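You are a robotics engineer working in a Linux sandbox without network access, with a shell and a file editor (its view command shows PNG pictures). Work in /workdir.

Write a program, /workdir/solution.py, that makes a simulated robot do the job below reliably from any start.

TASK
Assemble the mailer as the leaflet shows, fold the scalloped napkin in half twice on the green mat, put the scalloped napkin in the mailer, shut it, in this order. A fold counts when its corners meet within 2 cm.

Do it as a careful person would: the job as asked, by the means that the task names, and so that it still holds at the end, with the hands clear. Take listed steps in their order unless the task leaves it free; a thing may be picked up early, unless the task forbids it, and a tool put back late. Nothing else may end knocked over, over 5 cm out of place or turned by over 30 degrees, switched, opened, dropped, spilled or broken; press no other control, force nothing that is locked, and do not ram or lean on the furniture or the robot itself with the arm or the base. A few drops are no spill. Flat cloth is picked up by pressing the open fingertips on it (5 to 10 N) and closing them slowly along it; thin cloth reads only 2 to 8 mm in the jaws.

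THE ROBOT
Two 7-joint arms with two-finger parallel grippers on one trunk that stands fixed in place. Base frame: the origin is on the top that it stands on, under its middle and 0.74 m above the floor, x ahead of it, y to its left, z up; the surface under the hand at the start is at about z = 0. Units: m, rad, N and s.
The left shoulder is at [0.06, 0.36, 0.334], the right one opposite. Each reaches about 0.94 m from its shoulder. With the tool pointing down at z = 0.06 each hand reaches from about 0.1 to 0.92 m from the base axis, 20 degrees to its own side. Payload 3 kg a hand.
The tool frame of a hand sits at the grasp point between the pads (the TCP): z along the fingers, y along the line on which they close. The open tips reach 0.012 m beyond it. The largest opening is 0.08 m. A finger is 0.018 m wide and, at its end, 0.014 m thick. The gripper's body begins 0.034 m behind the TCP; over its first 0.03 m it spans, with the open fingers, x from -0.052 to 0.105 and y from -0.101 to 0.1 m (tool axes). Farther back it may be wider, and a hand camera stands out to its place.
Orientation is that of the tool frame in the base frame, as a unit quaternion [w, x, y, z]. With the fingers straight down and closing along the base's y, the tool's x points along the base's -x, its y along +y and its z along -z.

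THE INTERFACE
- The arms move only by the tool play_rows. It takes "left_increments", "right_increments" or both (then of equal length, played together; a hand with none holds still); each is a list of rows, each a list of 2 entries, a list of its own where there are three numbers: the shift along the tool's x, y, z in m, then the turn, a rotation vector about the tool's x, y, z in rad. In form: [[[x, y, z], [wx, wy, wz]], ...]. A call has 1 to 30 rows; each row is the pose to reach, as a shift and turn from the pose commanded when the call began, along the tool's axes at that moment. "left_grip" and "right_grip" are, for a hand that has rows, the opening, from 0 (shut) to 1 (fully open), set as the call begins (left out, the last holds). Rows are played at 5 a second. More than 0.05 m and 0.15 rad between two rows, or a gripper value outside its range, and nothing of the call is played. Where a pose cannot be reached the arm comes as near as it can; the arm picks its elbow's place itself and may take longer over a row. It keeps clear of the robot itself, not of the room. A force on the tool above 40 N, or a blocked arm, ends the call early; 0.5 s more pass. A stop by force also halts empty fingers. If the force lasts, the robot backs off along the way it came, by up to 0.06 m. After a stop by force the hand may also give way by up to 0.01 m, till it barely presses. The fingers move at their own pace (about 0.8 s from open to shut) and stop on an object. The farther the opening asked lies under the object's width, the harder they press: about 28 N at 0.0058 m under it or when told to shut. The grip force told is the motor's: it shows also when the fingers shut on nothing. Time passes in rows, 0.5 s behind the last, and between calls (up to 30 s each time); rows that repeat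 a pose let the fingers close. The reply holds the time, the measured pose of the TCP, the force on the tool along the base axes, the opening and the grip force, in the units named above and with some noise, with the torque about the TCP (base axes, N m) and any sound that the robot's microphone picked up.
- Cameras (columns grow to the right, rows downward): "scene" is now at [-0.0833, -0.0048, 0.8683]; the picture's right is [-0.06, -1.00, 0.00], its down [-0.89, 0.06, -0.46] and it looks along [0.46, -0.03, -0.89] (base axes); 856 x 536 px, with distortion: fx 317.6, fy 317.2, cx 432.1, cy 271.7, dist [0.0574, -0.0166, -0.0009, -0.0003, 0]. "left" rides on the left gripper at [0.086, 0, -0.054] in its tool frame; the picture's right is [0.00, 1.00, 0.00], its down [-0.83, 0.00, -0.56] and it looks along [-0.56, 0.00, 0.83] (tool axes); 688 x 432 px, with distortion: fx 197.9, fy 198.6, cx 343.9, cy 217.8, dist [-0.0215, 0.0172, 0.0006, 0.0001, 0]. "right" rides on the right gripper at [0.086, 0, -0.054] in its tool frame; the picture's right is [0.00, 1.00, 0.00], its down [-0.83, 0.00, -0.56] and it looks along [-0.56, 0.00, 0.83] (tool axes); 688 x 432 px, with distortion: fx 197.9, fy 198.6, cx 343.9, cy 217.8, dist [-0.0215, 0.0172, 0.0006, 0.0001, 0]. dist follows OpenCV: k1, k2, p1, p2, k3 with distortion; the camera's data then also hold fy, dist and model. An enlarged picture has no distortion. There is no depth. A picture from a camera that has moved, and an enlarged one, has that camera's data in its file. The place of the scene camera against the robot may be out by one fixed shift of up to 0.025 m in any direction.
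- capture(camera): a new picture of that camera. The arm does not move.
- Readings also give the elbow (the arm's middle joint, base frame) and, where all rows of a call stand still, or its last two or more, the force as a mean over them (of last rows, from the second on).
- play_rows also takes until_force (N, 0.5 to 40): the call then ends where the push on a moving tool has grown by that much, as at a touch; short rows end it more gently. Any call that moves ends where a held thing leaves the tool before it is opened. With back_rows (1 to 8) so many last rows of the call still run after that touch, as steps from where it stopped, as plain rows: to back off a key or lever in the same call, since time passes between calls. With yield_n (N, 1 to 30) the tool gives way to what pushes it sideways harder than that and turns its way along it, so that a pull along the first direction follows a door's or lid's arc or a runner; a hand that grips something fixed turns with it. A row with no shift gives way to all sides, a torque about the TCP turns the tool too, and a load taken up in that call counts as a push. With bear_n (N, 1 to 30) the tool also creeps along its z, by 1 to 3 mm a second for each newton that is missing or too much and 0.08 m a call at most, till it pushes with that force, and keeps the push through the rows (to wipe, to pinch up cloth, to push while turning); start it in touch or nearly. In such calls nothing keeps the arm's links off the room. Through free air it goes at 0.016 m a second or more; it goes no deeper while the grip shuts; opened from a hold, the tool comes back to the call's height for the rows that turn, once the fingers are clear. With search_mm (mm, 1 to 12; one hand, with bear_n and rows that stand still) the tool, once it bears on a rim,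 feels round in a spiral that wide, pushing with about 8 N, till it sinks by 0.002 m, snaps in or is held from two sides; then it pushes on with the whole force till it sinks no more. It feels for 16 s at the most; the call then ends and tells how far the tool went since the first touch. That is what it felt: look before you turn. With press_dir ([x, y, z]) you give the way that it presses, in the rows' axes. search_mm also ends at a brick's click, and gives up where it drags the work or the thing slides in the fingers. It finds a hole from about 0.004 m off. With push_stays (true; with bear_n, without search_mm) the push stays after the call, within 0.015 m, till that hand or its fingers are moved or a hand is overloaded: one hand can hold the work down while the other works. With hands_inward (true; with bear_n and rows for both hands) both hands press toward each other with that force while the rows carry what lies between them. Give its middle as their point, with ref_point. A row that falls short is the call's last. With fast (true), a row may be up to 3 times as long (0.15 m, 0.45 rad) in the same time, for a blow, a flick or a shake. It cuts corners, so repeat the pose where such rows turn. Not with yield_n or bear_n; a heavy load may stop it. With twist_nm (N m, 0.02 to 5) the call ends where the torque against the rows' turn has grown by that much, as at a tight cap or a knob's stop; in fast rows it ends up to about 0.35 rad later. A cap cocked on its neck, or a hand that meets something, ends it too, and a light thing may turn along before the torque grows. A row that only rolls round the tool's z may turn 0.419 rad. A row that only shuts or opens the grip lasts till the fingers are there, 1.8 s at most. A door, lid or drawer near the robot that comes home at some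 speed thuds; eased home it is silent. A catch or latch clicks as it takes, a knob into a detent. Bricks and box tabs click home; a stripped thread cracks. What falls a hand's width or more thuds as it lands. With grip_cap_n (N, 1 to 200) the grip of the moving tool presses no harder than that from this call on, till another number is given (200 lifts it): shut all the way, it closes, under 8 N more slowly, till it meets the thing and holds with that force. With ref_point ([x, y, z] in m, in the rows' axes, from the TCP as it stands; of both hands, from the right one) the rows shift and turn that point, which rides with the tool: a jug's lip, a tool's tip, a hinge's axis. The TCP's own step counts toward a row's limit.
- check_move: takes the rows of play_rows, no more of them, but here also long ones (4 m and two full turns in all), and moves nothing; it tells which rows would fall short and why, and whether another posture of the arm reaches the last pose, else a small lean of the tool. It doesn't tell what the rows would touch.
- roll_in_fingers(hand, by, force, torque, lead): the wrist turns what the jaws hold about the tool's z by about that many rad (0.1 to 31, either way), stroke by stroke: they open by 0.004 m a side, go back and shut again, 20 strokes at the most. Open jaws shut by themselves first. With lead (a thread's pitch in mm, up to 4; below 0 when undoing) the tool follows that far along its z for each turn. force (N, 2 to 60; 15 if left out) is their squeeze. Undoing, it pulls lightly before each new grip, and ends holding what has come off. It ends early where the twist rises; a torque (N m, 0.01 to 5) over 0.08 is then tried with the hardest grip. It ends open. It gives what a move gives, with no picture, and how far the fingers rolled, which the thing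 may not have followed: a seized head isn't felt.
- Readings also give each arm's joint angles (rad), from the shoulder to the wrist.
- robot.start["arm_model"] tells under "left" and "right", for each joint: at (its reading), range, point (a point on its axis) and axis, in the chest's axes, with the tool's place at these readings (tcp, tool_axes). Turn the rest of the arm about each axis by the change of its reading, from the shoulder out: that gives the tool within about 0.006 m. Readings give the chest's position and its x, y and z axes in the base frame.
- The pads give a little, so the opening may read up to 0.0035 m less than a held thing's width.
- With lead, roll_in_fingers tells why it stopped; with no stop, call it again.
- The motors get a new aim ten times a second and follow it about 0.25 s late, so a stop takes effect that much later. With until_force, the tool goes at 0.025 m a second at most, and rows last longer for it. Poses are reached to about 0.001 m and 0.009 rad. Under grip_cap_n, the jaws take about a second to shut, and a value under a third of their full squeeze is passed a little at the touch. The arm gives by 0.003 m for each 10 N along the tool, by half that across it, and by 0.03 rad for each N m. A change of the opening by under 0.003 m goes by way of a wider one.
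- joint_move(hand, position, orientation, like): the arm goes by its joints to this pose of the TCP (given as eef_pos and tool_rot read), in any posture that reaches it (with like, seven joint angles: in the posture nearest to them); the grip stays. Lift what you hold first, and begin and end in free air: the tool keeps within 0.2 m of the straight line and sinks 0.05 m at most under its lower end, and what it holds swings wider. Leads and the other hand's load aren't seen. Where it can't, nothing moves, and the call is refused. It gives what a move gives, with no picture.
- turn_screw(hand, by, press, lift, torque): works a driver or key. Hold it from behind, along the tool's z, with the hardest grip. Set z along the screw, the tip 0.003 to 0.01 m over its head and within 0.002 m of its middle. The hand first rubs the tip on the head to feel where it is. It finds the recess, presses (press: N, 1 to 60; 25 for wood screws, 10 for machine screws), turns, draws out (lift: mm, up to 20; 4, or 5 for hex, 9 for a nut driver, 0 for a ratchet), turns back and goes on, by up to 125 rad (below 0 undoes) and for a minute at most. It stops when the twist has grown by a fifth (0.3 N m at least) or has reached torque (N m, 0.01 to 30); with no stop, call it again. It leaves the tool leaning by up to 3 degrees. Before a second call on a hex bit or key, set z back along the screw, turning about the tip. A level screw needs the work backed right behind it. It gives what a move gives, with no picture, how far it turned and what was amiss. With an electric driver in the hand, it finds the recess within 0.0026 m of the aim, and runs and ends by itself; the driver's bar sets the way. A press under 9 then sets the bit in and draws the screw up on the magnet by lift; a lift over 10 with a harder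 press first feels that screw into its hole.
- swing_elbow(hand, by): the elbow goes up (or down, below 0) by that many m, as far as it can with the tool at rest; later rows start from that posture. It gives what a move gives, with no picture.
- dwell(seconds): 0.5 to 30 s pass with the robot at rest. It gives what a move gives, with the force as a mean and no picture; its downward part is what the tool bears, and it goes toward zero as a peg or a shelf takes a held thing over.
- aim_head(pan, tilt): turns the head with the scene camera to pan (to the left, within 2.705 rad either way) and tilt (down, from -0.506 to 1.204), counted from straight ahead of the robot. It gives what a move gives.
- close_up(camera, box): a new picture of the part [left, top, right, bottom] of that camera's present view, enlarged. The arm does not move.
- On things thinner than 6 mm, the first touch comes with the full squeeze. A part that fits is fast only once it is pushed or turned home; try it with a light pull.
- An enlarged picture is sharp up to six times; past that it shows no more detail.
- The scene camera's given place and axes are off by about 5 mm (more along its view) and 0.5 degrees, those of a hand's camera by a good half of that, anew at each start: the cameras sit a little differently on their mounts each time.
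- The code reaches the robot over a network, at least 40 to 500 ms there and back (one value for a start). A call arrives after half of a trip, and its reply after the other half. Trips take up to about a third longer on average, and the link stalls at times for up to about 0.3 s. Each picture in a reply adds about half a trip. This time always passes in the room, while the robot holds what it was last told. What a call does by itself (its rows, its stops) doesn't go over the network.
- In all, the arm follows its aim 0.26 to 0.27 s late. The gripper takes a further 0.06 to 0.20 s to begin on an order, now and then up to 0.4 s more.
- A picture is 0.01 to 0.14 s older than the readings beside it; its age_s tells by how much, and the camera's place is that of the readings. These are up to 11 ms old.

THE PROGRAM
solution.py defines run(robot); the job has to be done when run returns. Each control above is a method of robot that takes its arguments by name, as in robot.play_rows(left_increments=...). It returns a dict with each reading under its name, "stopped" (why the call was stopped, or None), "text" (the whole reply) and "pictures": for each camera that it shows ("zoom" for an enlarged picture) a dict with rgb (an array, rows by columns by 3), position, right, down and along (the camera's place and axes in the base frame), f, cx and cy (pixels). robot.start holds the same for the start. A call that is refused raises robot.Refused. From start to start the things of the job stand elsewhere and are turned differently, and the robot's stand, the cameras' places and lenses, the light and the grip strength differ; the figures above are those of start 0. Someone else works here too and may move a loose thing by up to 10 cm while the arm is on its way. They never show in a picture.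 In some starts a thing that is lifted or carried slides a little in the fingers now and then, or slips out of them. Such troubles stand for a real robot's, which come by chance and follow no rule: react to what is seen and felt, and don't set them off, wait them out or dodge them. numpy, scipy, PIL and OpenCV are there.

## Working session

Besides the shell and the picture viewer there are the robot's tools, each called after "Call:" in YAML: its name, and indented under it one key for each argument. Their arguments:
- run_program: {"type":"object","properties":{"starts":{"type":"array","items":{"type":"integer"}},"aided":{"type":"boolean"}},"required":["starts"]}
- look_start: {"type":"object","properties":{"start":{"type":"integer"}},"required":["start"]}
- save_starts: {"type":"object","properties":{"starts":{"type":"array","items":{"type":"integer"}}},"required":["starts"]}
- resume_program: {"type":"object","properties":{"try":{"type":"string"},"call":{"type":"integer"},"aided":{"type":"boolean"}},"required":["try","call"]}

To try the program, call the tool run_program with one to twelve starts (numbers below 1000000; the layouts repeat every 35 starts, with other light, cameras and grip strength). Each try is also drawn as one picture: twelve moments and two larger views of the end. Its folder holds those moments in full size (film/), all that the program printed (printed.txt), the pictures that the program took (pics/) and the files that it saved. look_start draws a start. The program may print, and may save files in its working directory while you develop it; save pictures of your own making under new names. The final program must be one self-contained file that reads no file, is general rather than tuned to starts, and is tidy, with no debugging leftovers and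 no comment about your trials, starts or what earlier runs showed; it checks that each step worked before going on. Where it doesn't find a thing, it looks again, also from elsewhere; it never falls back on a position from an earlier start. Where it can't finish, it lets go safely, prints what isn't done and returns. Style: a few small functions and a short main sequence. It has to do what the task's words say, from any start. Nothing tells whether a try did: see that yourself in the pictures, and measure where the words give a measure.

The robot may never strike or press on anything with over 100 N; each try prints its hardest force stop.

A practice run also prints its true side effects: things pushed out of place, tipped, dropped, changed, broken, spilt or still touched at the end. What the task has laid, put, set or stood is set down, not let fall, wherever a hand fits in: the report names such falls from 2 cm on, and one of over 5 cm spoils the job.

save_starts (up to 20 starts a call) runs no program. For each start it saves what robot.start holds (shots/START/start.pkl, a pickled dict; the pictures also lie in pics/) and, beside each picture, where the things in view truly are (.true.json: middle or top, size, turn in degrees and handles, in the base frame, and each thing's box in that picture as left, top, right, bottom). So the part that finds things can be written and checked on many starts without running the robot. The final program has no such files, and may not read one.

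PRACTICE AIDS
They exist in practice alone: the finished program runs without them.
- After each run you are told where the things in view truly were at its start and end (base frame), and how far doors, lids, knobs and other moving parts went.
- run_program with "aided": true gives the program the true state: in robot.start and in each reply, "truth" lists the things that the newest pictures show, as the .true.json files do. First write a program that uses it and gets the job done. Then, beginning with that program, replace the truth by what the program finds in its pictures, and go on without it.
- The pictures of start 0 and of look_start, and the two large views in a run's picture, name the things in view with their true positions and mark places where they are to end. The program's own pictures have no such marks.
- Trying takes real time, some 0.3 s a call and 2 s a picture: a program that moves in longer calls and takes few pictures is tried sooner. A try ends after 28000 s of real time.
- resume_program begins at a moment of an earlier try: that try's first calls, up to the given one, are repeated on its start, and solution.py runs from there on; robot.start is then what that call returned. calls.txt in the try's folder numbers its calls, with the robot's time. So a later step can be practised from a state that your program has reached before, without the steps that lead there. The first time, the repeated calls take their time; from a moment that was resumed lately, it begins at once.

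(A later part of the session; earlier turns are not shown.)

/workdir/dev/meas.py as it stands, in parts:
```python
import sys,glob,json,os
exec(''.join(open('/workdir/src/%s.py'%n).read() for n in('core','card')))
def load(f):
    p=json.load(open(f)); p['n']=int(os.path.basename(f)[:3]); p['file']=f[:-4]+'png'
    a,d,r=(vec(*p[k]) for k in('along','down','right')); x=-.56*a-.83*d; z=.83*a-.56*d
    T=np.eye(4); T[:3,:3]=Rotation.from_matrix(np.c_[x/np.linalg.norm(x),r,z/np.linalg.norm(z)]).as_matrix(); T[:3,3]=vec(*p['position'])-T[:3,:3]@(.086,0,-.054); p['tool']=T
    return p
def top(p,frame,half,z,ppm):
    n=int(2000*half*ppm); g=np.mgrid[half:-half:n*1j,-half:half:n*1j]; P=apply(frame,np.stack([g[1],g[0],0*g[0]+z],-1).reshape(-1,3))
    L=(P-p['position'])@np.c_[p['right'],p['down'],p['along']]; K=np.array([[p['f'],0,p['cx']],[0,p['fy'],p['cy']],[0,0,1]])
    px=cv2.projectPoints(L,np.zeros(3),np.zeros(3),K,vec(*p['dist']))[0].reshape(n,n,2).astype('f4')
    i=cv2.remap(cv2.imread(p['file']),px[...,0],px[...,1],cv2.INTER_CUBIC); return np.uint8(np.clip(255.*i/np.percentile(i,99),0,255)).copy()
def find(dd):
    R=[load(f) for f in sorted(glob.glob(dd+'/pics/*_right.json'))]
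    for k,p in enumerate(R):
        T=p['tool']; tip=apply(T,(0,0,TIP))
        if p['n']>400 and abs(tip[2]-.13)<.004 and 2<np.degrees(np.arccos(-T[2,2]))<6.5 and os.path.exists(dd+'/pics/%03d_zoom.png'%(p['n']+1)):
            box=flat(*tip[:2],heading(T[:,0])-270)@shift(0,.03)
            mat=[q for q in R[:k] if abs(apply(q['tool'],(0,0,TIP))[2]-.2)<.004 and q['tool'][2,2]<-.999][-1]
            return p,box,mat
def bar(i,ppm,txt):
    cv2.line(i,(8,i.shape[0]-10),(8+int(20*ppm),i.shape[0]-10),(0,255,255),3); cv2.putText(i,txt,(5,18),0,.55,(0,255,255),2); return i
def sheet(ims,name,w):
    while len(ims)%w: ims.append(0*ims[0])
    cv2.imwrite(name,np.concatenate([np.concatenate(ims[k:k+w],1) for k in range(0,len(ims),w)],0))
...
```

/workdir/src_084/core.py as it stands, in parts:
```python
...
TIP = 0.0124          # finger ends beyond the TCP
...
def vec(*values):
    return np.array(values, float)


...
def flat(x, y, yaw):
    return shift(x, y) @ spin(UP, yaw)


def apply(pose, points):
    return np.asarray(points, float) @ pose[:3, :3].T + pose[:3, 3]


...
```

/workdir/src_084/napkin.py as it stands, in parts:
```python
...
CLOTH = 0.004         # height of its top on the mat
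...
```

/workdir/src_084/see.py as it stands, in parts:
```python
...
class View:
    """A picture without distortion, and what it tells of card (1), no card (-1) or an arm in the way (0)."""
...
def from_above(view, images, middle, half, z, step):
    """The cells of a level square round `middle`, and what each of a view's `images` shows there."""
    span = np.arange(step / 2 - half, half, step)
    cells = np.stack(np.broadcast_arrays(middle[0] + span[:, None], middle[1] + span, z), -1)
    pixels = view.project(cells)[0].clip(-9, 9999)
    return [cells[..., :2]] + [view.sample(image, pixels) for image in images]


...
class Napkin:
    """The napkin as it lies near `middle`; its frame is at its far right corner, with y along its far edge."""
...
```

View /tmp/box.png

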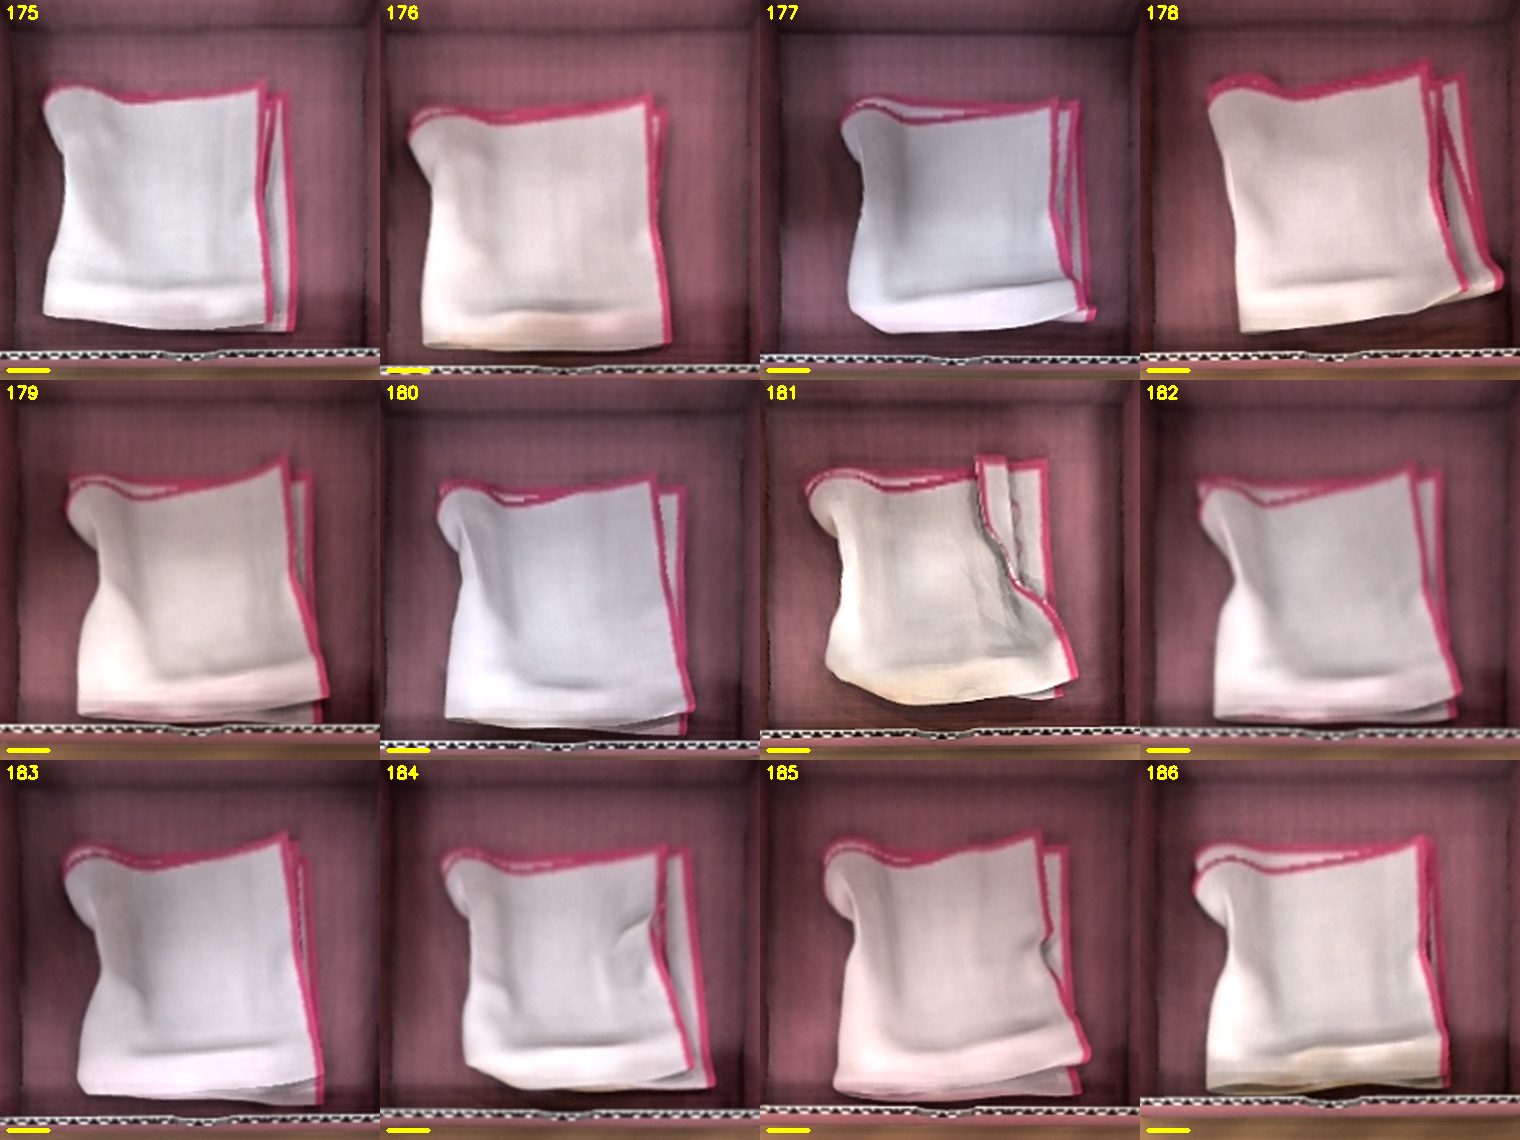

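View /tmp/corner.png

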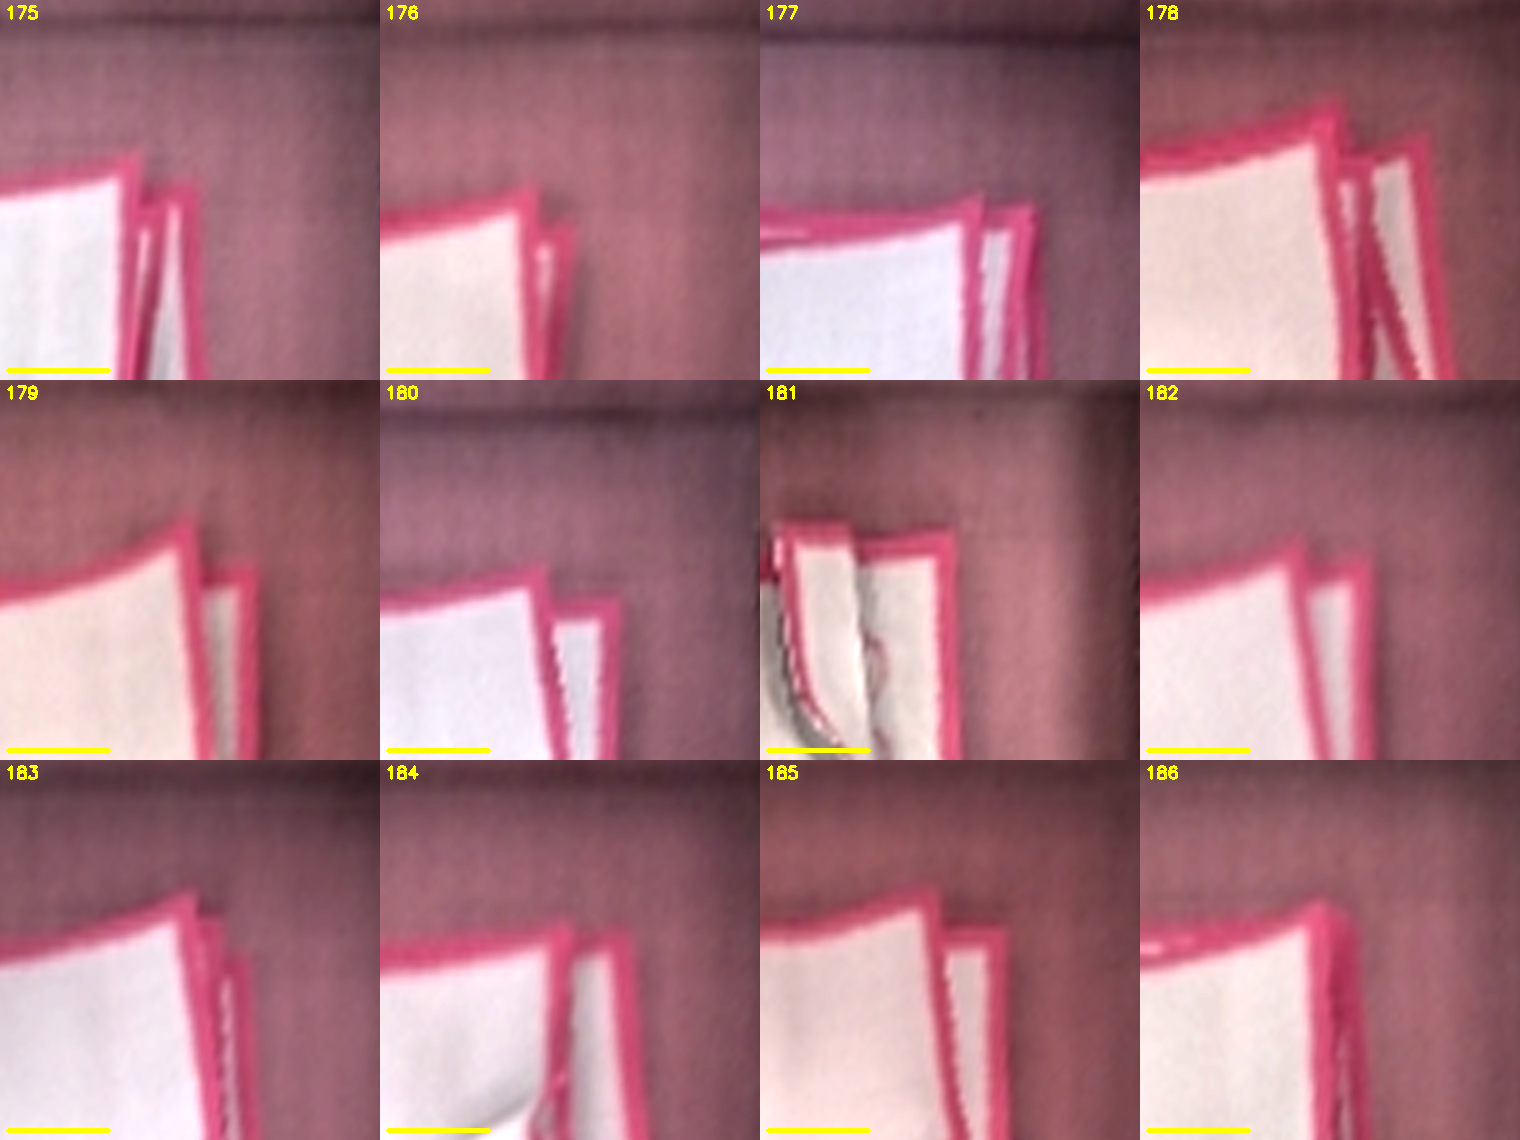

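View /tmp/mat.png

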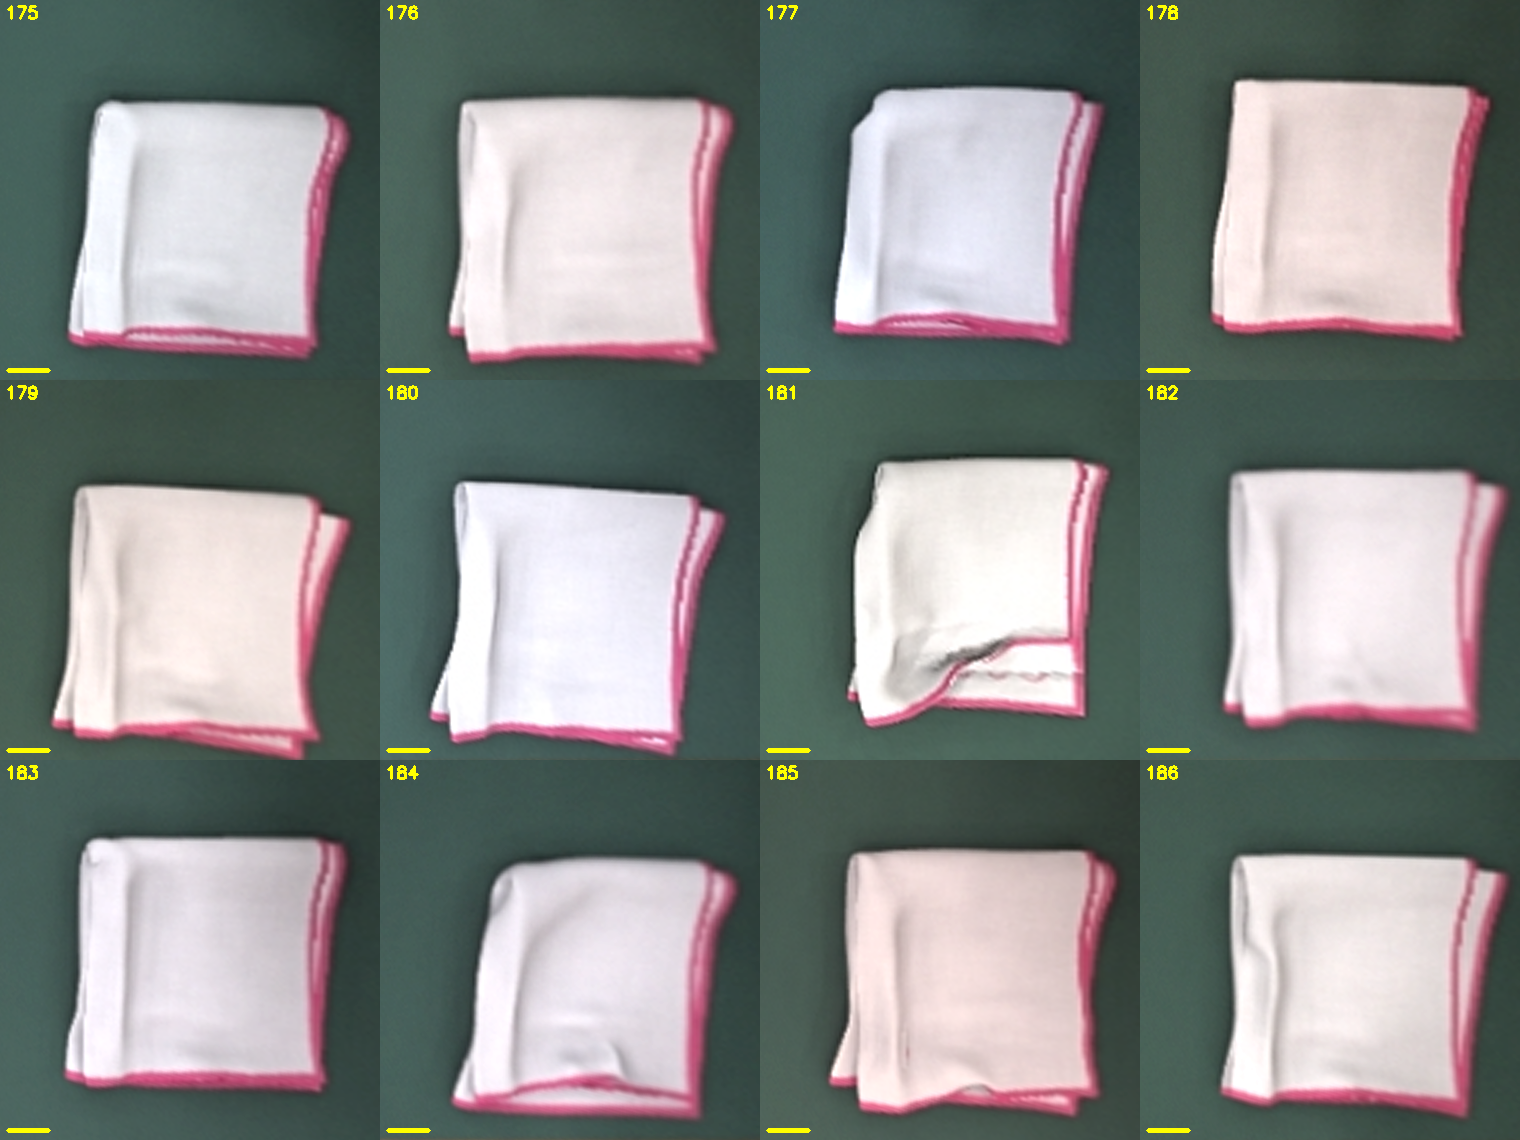

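```bash
cd /workdir; cat > /tmp/s181.py <<'E'
import sys; sys.path.insert(0,'/workdir/dev')
from meas import *
dd='runs/084_start181'; ims=[]
for f in sorted(glob.glob(dd+'/pics/*_right.json')+glob.glob(dd+'/pics/*_left.json')):
    p=load(f); tip=apply(p['tool'],(0,0,TIP))
    if 560<p['n']<760 and abs(tip[1]-.08)<.2 and p['tool'][2,2]<-.9:
        print(p['n'],f[-10:-5],np.round(tip,3))
        if tip[2]>.15: ims.append(bar(top(p,flat(.32,.08,0),.16,.005,1.5),1.5,str(p['n'])))
sheet(ims,'/tmp/a.png',3)
E
python3 /tmp/s181.py; grep -n -v "play_rows\|joint_move" runs/084_start181/calls.txt | tail -45 | tr '\n' ';'; ls runs/084_start179/film runs/084_start179; ls runs/084_start179/pics | grep 'scene.png\|zoom.png' | tr '\n' ' '
```

```text
626 _left [0.332 0.051 0.201]
643 right [0.322 0.081 0.2  ]
650 right [ 0.313 -0.     0.026]
688 right [0.322 0.081 0.201]
692 right [0.366 0.194 0.025]
712 right [0.369 0.194 0.024]
749 right [0.321 0.081 0.201]
751 right [0.321 0.081 0.201]
755 right [0.372 0.053 0.024]
559:559 1048.8 s capture;560:560 1049.4 s capture;569:569 1070.3 s close_up;570:570 1070.8 s capture;571:571 1071.3 s capture;576:576 1083.7 s close_up;577:577 1084.2 s capture;586:586 1104.3 s capture;593:593 1118.1 s capture;594:594 1121.6 s swing_elbow;608:608 1146.6 s swing_elbow;630:630 1192.3 s capture;634:634 1198.3 s capture;653:653 1225.0 s capture;689:689 1280.1 s capture;691:691 1281.9 s capture;695:695 1287.4 s capture;715:715 1319.6 s close_up;716:716 1320.1 s capture;722:722 1332.2 s capture;723:723 1332.7 s close_up;724:724 1333.2 s capture;730:730 1350.5 s close_up;731:731 1351.0 s capture;732:732 1351.5 s capture;737:737 1363.4 s close_up;738:738 1363.9 s capture;739:739 1364.4 s capture;746:746 1380.4 s close_up;747:747 1380.8 s capture;748:748 1381.3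 s capture;755:755 1402.3 s dwell;759:759 1409.4 s close_up;760:760 1409.9 s capture;761:761 1410.4 s capture;779:779 1446.8 s close_up;780:780 1447.3 s capture;781:781 1447.8 s capture;785:785 1458.3 s dwell;789:789 1462.3 s close_up;790:790 1462.8 s capture;791:791 1463.3 s capture;797:797 1476.3 s close_up;798:798 1476.8 s capture;799:799 1477.3 s capture;runs/084_start179:
calls.txt
film
film.png
pics
printed.txt
solution.py

runs/084_start179/film:
00_0s.png
01_42s.png
02_79s.png
03_119s.png
04_166s.png
05_238s.png
06_373s.png
07_517s.png
08_677s.png
09_794s.png
10_928s.png
11_1057s.png
000_scene.png 005_zoom.png 011_zoom.png 020_zoom.png 026_zoom.png 032_zoom.png 053_zoom.png 059_zoom.png 085_zoom.png 095_zoom.png 108_zoom.png 125_zoom.png 137_zoom.png 150_zoom.png 158_zoom.png 176_zoom.png 185_zoom.png 197_zoom.png 206_zoom.png 209_zoom.png 215_zoom.png 226_zoom.png 231_zoom.png 235_zoom.png 239_zoom.png 248_zoom.png 275_zoom.png 288_zoom.png 301_zoom.png 321_zoom.png 327_zoom.png 360_zoom.png 366_zoom.png 378_zoom.png 414_zoom.png 421_zoom.png 436_zoom.png 444_zoom.png 454_zoom.png 472_zoom.png 478_zoom.png 493_zoom.png 499_zoom.png 641_zoom.png 650_zoom.png 654_zoom.png 660_zoom.png 668_zoom.png 682_zoom.png 703_zoom.png 713_zoom.png 721_zoom.png 
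```

View /workdir/runs/084_start179/film.png

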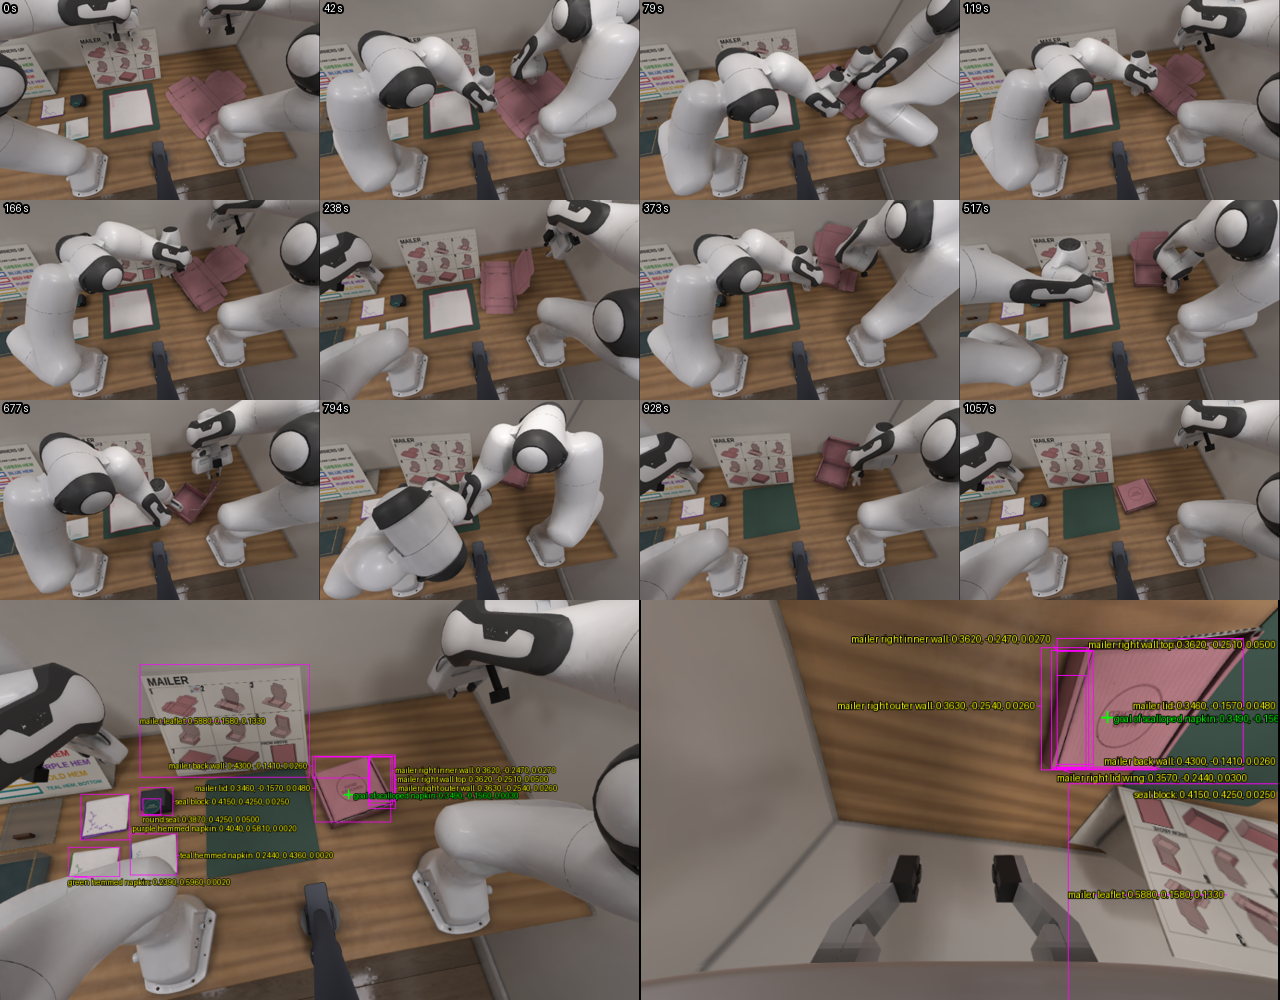

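```bash
cd /workdir; cat > /tmp/leaf.py <<'E'
import sys; sys.path.insert(0,'/workdir/dev')
from meas import *
dd='runs/084_start179'; ims=[]
for f in sorted(glob.glob(dd+'/pics/*_zoom.json')):
    p=json.load(open(f)); n=int(os.path.basename(f)[:3])
    if not 170<n<500: continue
    g=np.mgrid[.28:-.06:204j,.04:-.2:144j]; P=np.stack([.50+.42*np.maximum(g[0],0)+np.minimum(g[0],0),g[1],np.maximum(g[0],0)],-1).reshape(-1,3)
    L=(P-p['position'])@np.c_[p['right'],p['down'],p['along']]; px=(vec(p['cx'],p['cy'])+p['f']*L[:,:2]/L[:,2:]).reshape(204,144,2).astype('f4')
    i=cv2.remap(cv2.imread(f[:-4]+'png'),px[...,0],px[...,1],1); i=np.uint8(np.clip(1.4*i,0,255)).copy(); cv2.putText(i,str(n),(5,18),0,.55,(0,255,255),2); ims.append(i)
sheet(ims,'/tmp/b.png',9)
E
python3 /tmp/leaf.py; ls runs/084_start179/pics | head -30 | tr '\n' ' '; head -12 runs/084_start179/calls.txt | tr '\n' ';'
```

```text
000_left.json 000_left.png 000_right.json 000_right.png 000_scene.json 000_scene.png 004_right.json 004_right.png 005_zoom.json 005_zoom.png 006_left.json 006_left.png 007_right.json 007_right.png 011_zoom.json 011_zoom.png 012_left.json 012_left.png 013_right.json 013_right.png 020_zoom.json 020_zoom.png 021_left.json 021_left.png 022_right.json 022_right.png 026_zoom.json 026_zoom.png 027_left.json 027_left.png 1 1.1 s play_rows;2 3.4 s joint_move;3 4.2 s play_rows;4 4.3 s capture;5 4.4 s close_up;6 4.5 s capture;7 4.7 s capture;8 9.2 s joint_move;9 10.0 s play_rows;10 10.1 s close_up;11 10.2 s capture;12 10.4 s capture;
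```

View /tmp/a.png

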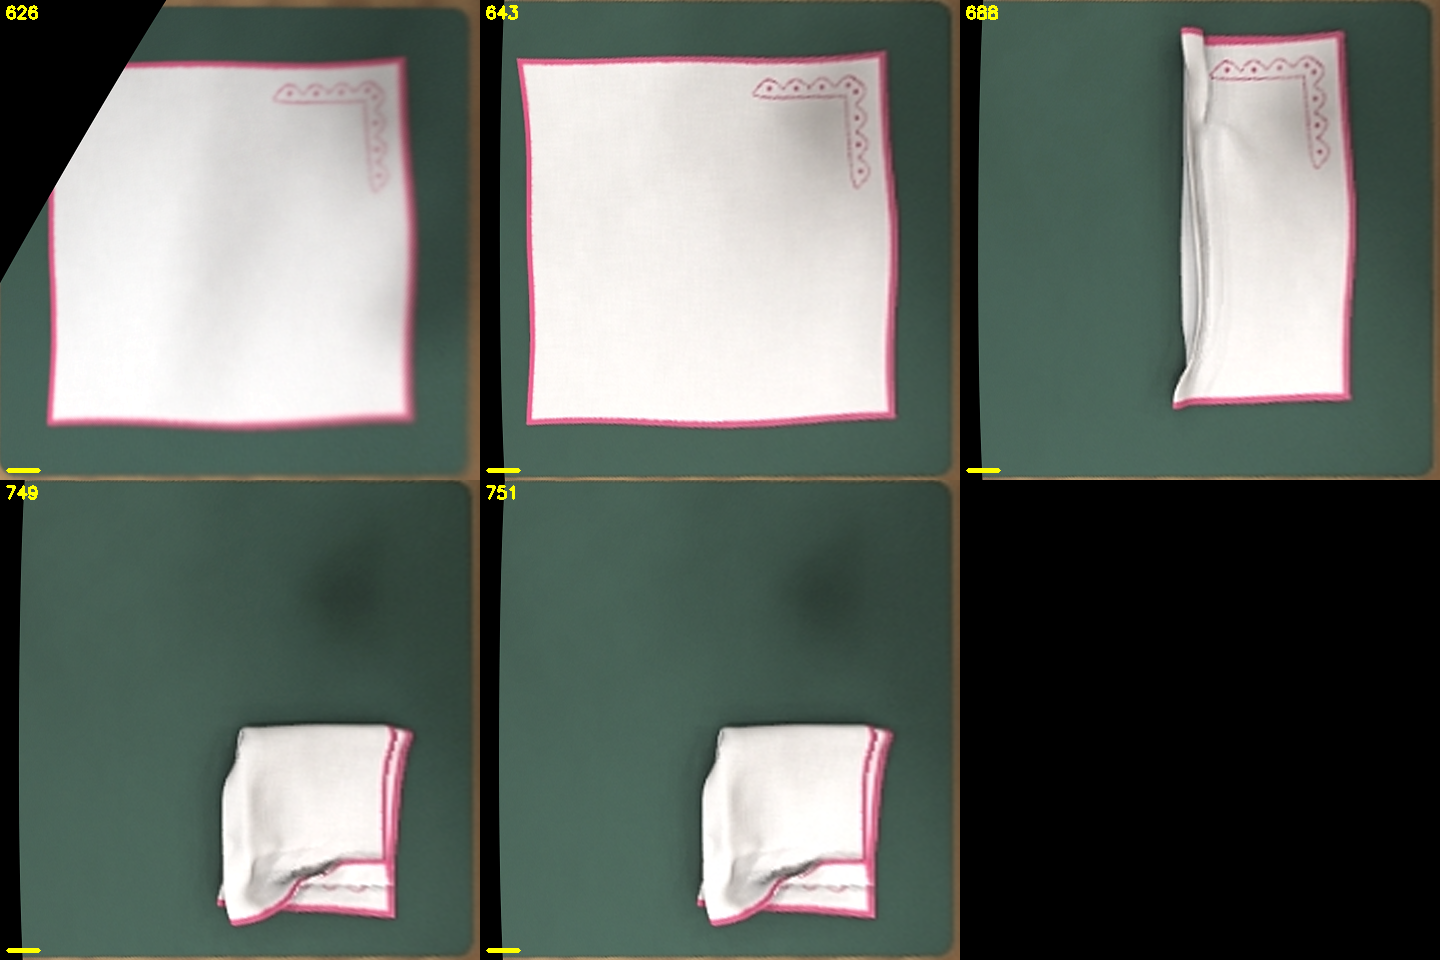

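View /tmp/b.png

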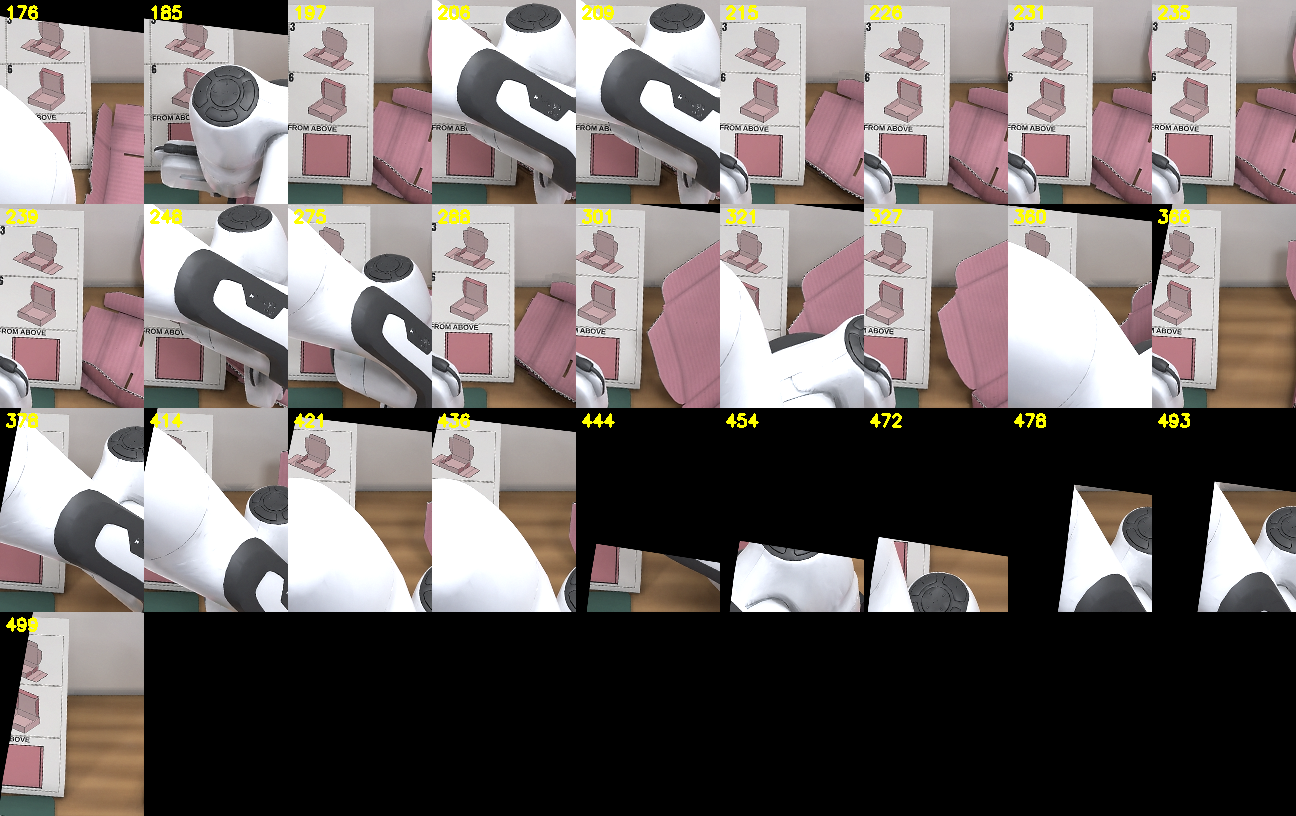

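```bash
cd /workdir; cat > /tmp/l2.py <<'E'
import sys; sys.path.insert(0,'/workdir/dev')
from meas import *
dd='runs/084_start179'; ims=[]
for f in sorted(glob.glob(dd+'/pics/*_right.json')+glob.glob(dd+'/pics/*_left.json')):
    p=load(f)
    if 170<p['n']<200 or 285<p['n']<305: print(p['n'],f[-10:-5],np.round(apply(p['tool'],(0,0,TIP)),3),'x',np.round(p['tool'][:3,0],2),'z',np.round(p['tool'][:3,2],2))
for n in (176,185,197,275,288,301):
    i=cv2.resize(cv2.imread(dd+'/pics/%d_zoom.png'%n),(480,400)); cv2.putText(i,str(n),(5,18),0,.55,(0,255,255),2); ims.append(i)
sheet(ims,'/tmp/b.png',3)
E
python3 /tmp/l2.py; sed -n '/^def take_front_wall/,/^def squeeze/p' src/box.py | head -80; awk '$1>=255 && $1<=285' runs/084_start179/calls.txt | tr '\n' ';'; ls runs/084_start179/pics | grep png | awk -F_ '$1>=270 && $1<=305' | tr '\n' ' '
```

```text
177 _left [ 0.256 -0.158  0.067] x [-0.94  0.16 -0.31] z [ 0.31 -0.06 -0.95]
178 right [ 0.394 -0.384  0.214] x [-0.16 -0.95 -0.26] z [ 0.04  0.26 -0.97]
186 _left [0.38 0.41 0.3 ] x [-0.86  0.5  -0.  ] z [ 0. -0. -1.]
187 right [ 0.383 -0.081  0.13 ] x [-0.95  0.15 -0.26] z [ 0.25 -0.13 -0.96]
198 _left [0.38 0.41 0.3 ] x [-0.86  0.5  -0.  ] z [ 0. -0. -1.]
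199 right [ 0.385 -0.28   0.018] x [-0.32 -0.91 -0.26] z [ 0.18  0.21 -0.96]
289 right [ 0.389 -0.275  0.129] x [-0.43 -0.86 -0.26] z [ 0.19  0.2  -0.96]
302 _left [0.33  0.099 0.2  ] x [-0.87  0.5   0.  ] z [ 0.  0. -1.]
303 right [ 0.375 -0.355  0.019] x [ 0.63 -0.73 -0.27] z [-0.11  0.26 -0.96]
def take_front_wall(rig, hand='left', side=-1):
    """Grip the front wall upright near its end on `side`, leaning out of the other hand's way."""
    def at(y, z):
        return shift(y=y) @ spin(ACROSS, 5, (0, -WALL_Y, 0)) @ mirror(tool((0.066, -WALL_Y, z), 0, 15, 0), side)
    if rig.holder == (hand, side):
        return
    early, low = -0.01 * (rig.folds['front'] < 70), 0.032 if rig.packed else 0.018
    travel(rig, hand, rig.box @ at(early, 0.065), grip=0.08 if early else 0.03)
    rig.go(hand, rig.box @ at(early, 0.011 if early else low), speed=0.08)
    if early:
        rig.go(hand, rig.box @ at(0, 0.011), grip=0.06, speed=0.02)
        rig.go(hand, rig.aim[hand], grip=0.03, rest=1)
        rig.go(hand, rig.box @ at(0, low + 0.002), grip=0, speed=0.01)
        rig.go(hand, rig.box @ at(0, low), speed=0.01)
    rig.grasp(hand, 'the front wall')
    rig.holder, rig.held, rig.folds['front'] = (hand, side), at(0, low), 85


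def hold_front_wall(rig, hand, side, newtons=10):
    take_front_wall(rig, hand, side)
    rig.go(hand, shift(z=-0.0004 * newtons) @ rig.box @ rig.held, speed=0.01)


def end_hold(rig):
    """Note that the front wall is held no more: it springs back unless a side wall keeps it up."""
    if rig.holder:
        rig.holder, rig.folds['front'] = None, 86 if rig.clicked else 52


def let_go(rig):
    if rig.holder:
        hand = rig.holder[0]
        rig.go(hand, rig.box @ rig.held, speed=0.02)
        end_hold(rig)
        release(rig, hand, 0.03 if rig.clicked else 0.08)


def release(rig, hand, opening=0.08, back=0.05):
    rig.set_grip(hand, opening)
    rig.go(hand, rig.aim[hand] @ shift(z=-back), speed=0.1)


def slide_box(rig, path):
    rig.go(rig.holder[0], *[place @ rig.held for place in [rig.box] + path], speed=0.08, rate=0.5, rest=1)
    rig.box = path[-1]


def carry_blank(rig, grip, path):
    """Clamp the flat blank by opposite edges between the shut fingers of both hands, and slide it along `path`."""
    outward = (grip['left'] - grip['right'])[:3, 3]
    outward /= np.linalg.norm(outward)

    def hands(place, out, z=0.):
        return {hand: [between(rig.box, place, t) @ shift(*side * out * outward + z * UP) @ grip[hand]
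                       for t in (1 / 3, 2 / 3, 1)] for hand, side in zip(HANDS, (1, -1))}

    def squeeze(place, out):
        for hand in HANDS:
            rig.settle(hand)
        rig.move(hands(place, out), speed=0.04, rate=0.2, rest=1)
        rig.box = place
        return (rig.force('left') - rig.force('right')) @ place[:3, :3] @ outward / 2
    for hand, poses in hands(rig.box, 0.007, 0.02).items():
        travel(rig, hand, poses[0], grip=0)
    rig.move(hands(rig.box, 0.007, 0.003), speed=0.05)
    squeeze(rig.box, 0.007)
    out = 0.
    for place in [rig.box] + path:
        while squeeze(place, out) < 2 and out > -0.004:
            out -= 0.0006
        if out <= -0.004:     # it has slipped out
            break
    squeeze(rig.box, 0.006)
    rig.move(hands(rig.box, 0.006, 0.05))


def edge_pose(first, second, lean=0., overlap=0.):
    """Open fingers at a flap's edge (frame: y into the flap); each is given as (advance, height)."""
    (y1, z1), (y2, z2) = first, second
    span = 0.08 + THICK
255 394.8 s play_rows;256 396.0 s play_rows;257 397.4 s play_rows;258 399.0 s play_rows;259 399.8 s play_rows;260 401.4 s play_rows;261 405.0 s play_rows;262 405.1 s close_up;263 405.2 s capture;264 405.3 s capture;265 407.5 s play_rows;266 409.5 s play_rows;267 411.7 s joint_move;268 412.7 s play_rows;269 417.1 s play_rows;270 420.7 s dwell;271 423.1 s play_rows;272 424.2 s play_rows;273 425.6 s play_rows;274 427.0 s joint_move;275 428.4 s play_rows;276 433.4 s play_rows;277 437.0 s dwell;278 439.6 s play_rows;279 440.6 s play_rows;280 440.7 s close_up;281 440.8 s capture;282 441.0 s capture;283 445.3 s joint_move;284 446.1 s play_rows;285 449.5 s play_rows;275_zoom.png 276_left.png 277_right.png 288_zoom.png 289_right.png 301_zoom.png 302_left.png 303_right.png 
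```

View /tmp/b.png

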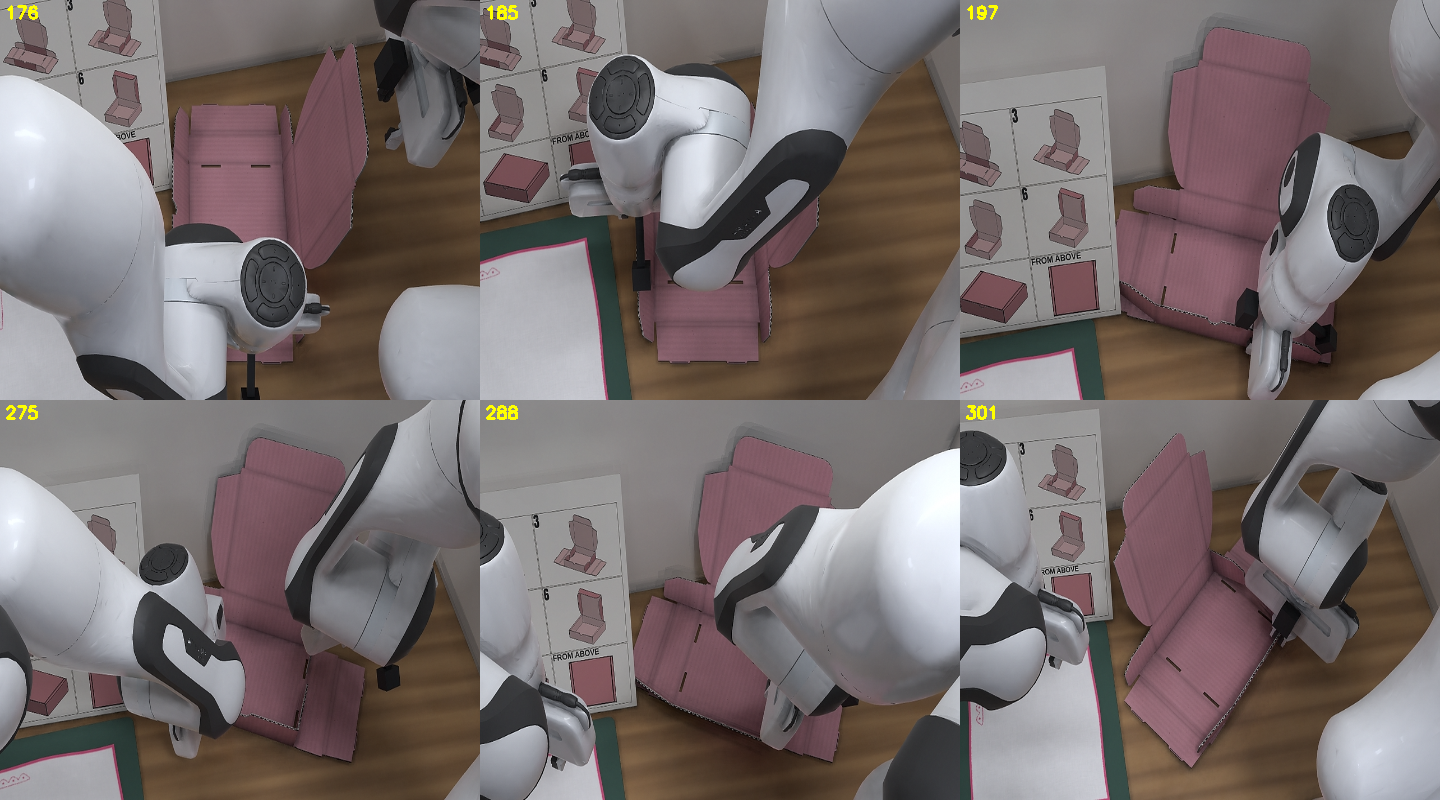

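```bash
cd /workdir; cat dev/probe.py dev/ta.sh dev/n18.py; grep -ln "arm_model" dev/*.py | tr '\n' ' '; awk '$1>=684 && $1<=696' runs/084_start181/calls.txt | tr '\n' ';'
cat > /tmp/n1.py <<'E'
import sys,pickle; sys.path.insert(0,'/workdir/dev')
import meas,glob
exec(''.join(open('/workdir/src/%s.py'%n).read() for n in('core','card','plan','box','napkin','see')))
View.clear_of_arms=lambda s:np.broadcast_to(np.arange(432)[:,None]<.58*432,(432,688))
class R: skew=np.zeros((3,6))
ims=[]
for dd in sorted(glob.glob('runs/084_start*')):
    p=meas.find(dd)[2]; p['rgb']=cv2.imread(p['file'])[...,::-1]; v=View(R,'right',p); mid=p['tool'][:2,3]
    n=Napkin(v,mid); print(dd[-3:],np.round(1000*n.size),np.round(1000*n.spread),end=' | ')
    if dd[-3:] in('181','184','185'):
        cells,pink=from_above(v,(v.pink,),mid+(.035,-.06),.095,CLOTH,.001)
        i=np.uint8(np.stack([(abs(pink)<.2)*255,(pink<-.2)*120+(pink>.1)*120,(pink>.2)*255],-1)).transpose(1,0,2)[::-1]; ims.append(cv2.resize(i,None,fx=2.5,fy=2.5,interpolation=0))
meas.sheet(ims,'/tmp/a.png',3)
E
python3 /tmp/n1.py
```

```text
class Bare(Rig):
    def __init__(s,robot):
        s.robot=robot; s.now=robot.start; s.aim={h:s.pose(h) for h in HANDS}; s.folds={}; s.clicks=0
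def show(r,tag):
    p=r.robot.capture(camera='scene'); t=[t for t in p['truth'] if t['name']=='scalloped napkin'][0]
    C=1000*np.array(t['own_corners']); print(tag,np.round(C).astype(int).tolist(),'pairs %.0f %.0f'%(np.linalg.norm(C[1]-C[2]),np.linalg.norm(C[0]-C[3])))
def both(r,A,path,**o): r.move({h:[shift(x,0,z)@A[h] for x,z in path] for h in HANDS},**o)
#!/bin/bash
# all layouts on the mock -> /tmp/mock/N.txt
mkdir -p /tmp/mock; cp /workdir/solution.py /tmp/mock/solution.py; cd /tmp/mock
sed "s#sys.path\[:0\]=\['/workdir',#sys.path[:0]=['/tmp/mock',#" /workdir/dev/t.py > t.py
export OMP_NUM_THREADS=1 OPENBLAS_NUM_THREADS=1
echo ${@:-$(seq 0 34)} | tr ' ' '\n' | xargs -P2 -I{} sh -c 'python3 t.py -v {} > {}.txt 2>&1'
TIPPING=[(-0.019, 0.006), (-0.026, 0.012), (-0.026, 0.055)]
_draw=draw_out
def draw_out(rig,hand,n,c,layers):
    print('\n DRAW%d%s'%(c,np.round(1000*n.short[c]).astype(int).tolist()),end=' '); _draw(rig,hand,n,c,layers)
_lan=look_at_napkin
def look_at_napkin(rig,hand):
    n=_lan(rig,hand)
    if not MOCK:
        C=1000*np.array(rig.T['scalloped napkin']['own_corners'])[:,:2]; D=np.linalg.norm(C[:,None]-C,axis=2)+999*np.eye(4)
        if 100<D[D<900].max()<300: print('pairs',np.round(D.min(1)[np.argsort(C[:,1])][[0,3]]).astype(int).tolist(),end=' ')
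    return n
@guarded
def run(r):
    global TIPPING
    r.setup()
    fold_napkin(r)
dev/aid.py dev/aid_old.py dev/mock.py 684 1273.9 s play_rows;685 1275.5 s play_rows;686 1277.2 s play_rows;687 1278.7 s joint_move;688 1279.8 s play_rows;689 1280.1 s capture;690 1281.5 s play_rows;691 1281.9 s capture;692 1284.2 s play_rows;693 1285.6 s joint_move;694 1287.1 s play_rows;695 1287.4 s capture;696 1288.8 s play_rows;175 [125. 134.] [4. 7.] | 176 [134. 136.] [3. 9.] | 177 [120. 134.] [ 6. 10.] | 178 [127. 136.] [3. 6.] | 179 [138. 138.] [13. 17.] | 180 [132. 141.] [ 8. 14.] | 181 [120. 140.] [ 0. 10.] | 182 [138. 140.] [ 8. 18.] | 183 [131. 133.] [5. 8.] | 184 [122. 138.] [10. 10.] | 185 [135. 137.] [ 4. 11.] | 186 [134. 137.] [ 6. 16.] | 
```

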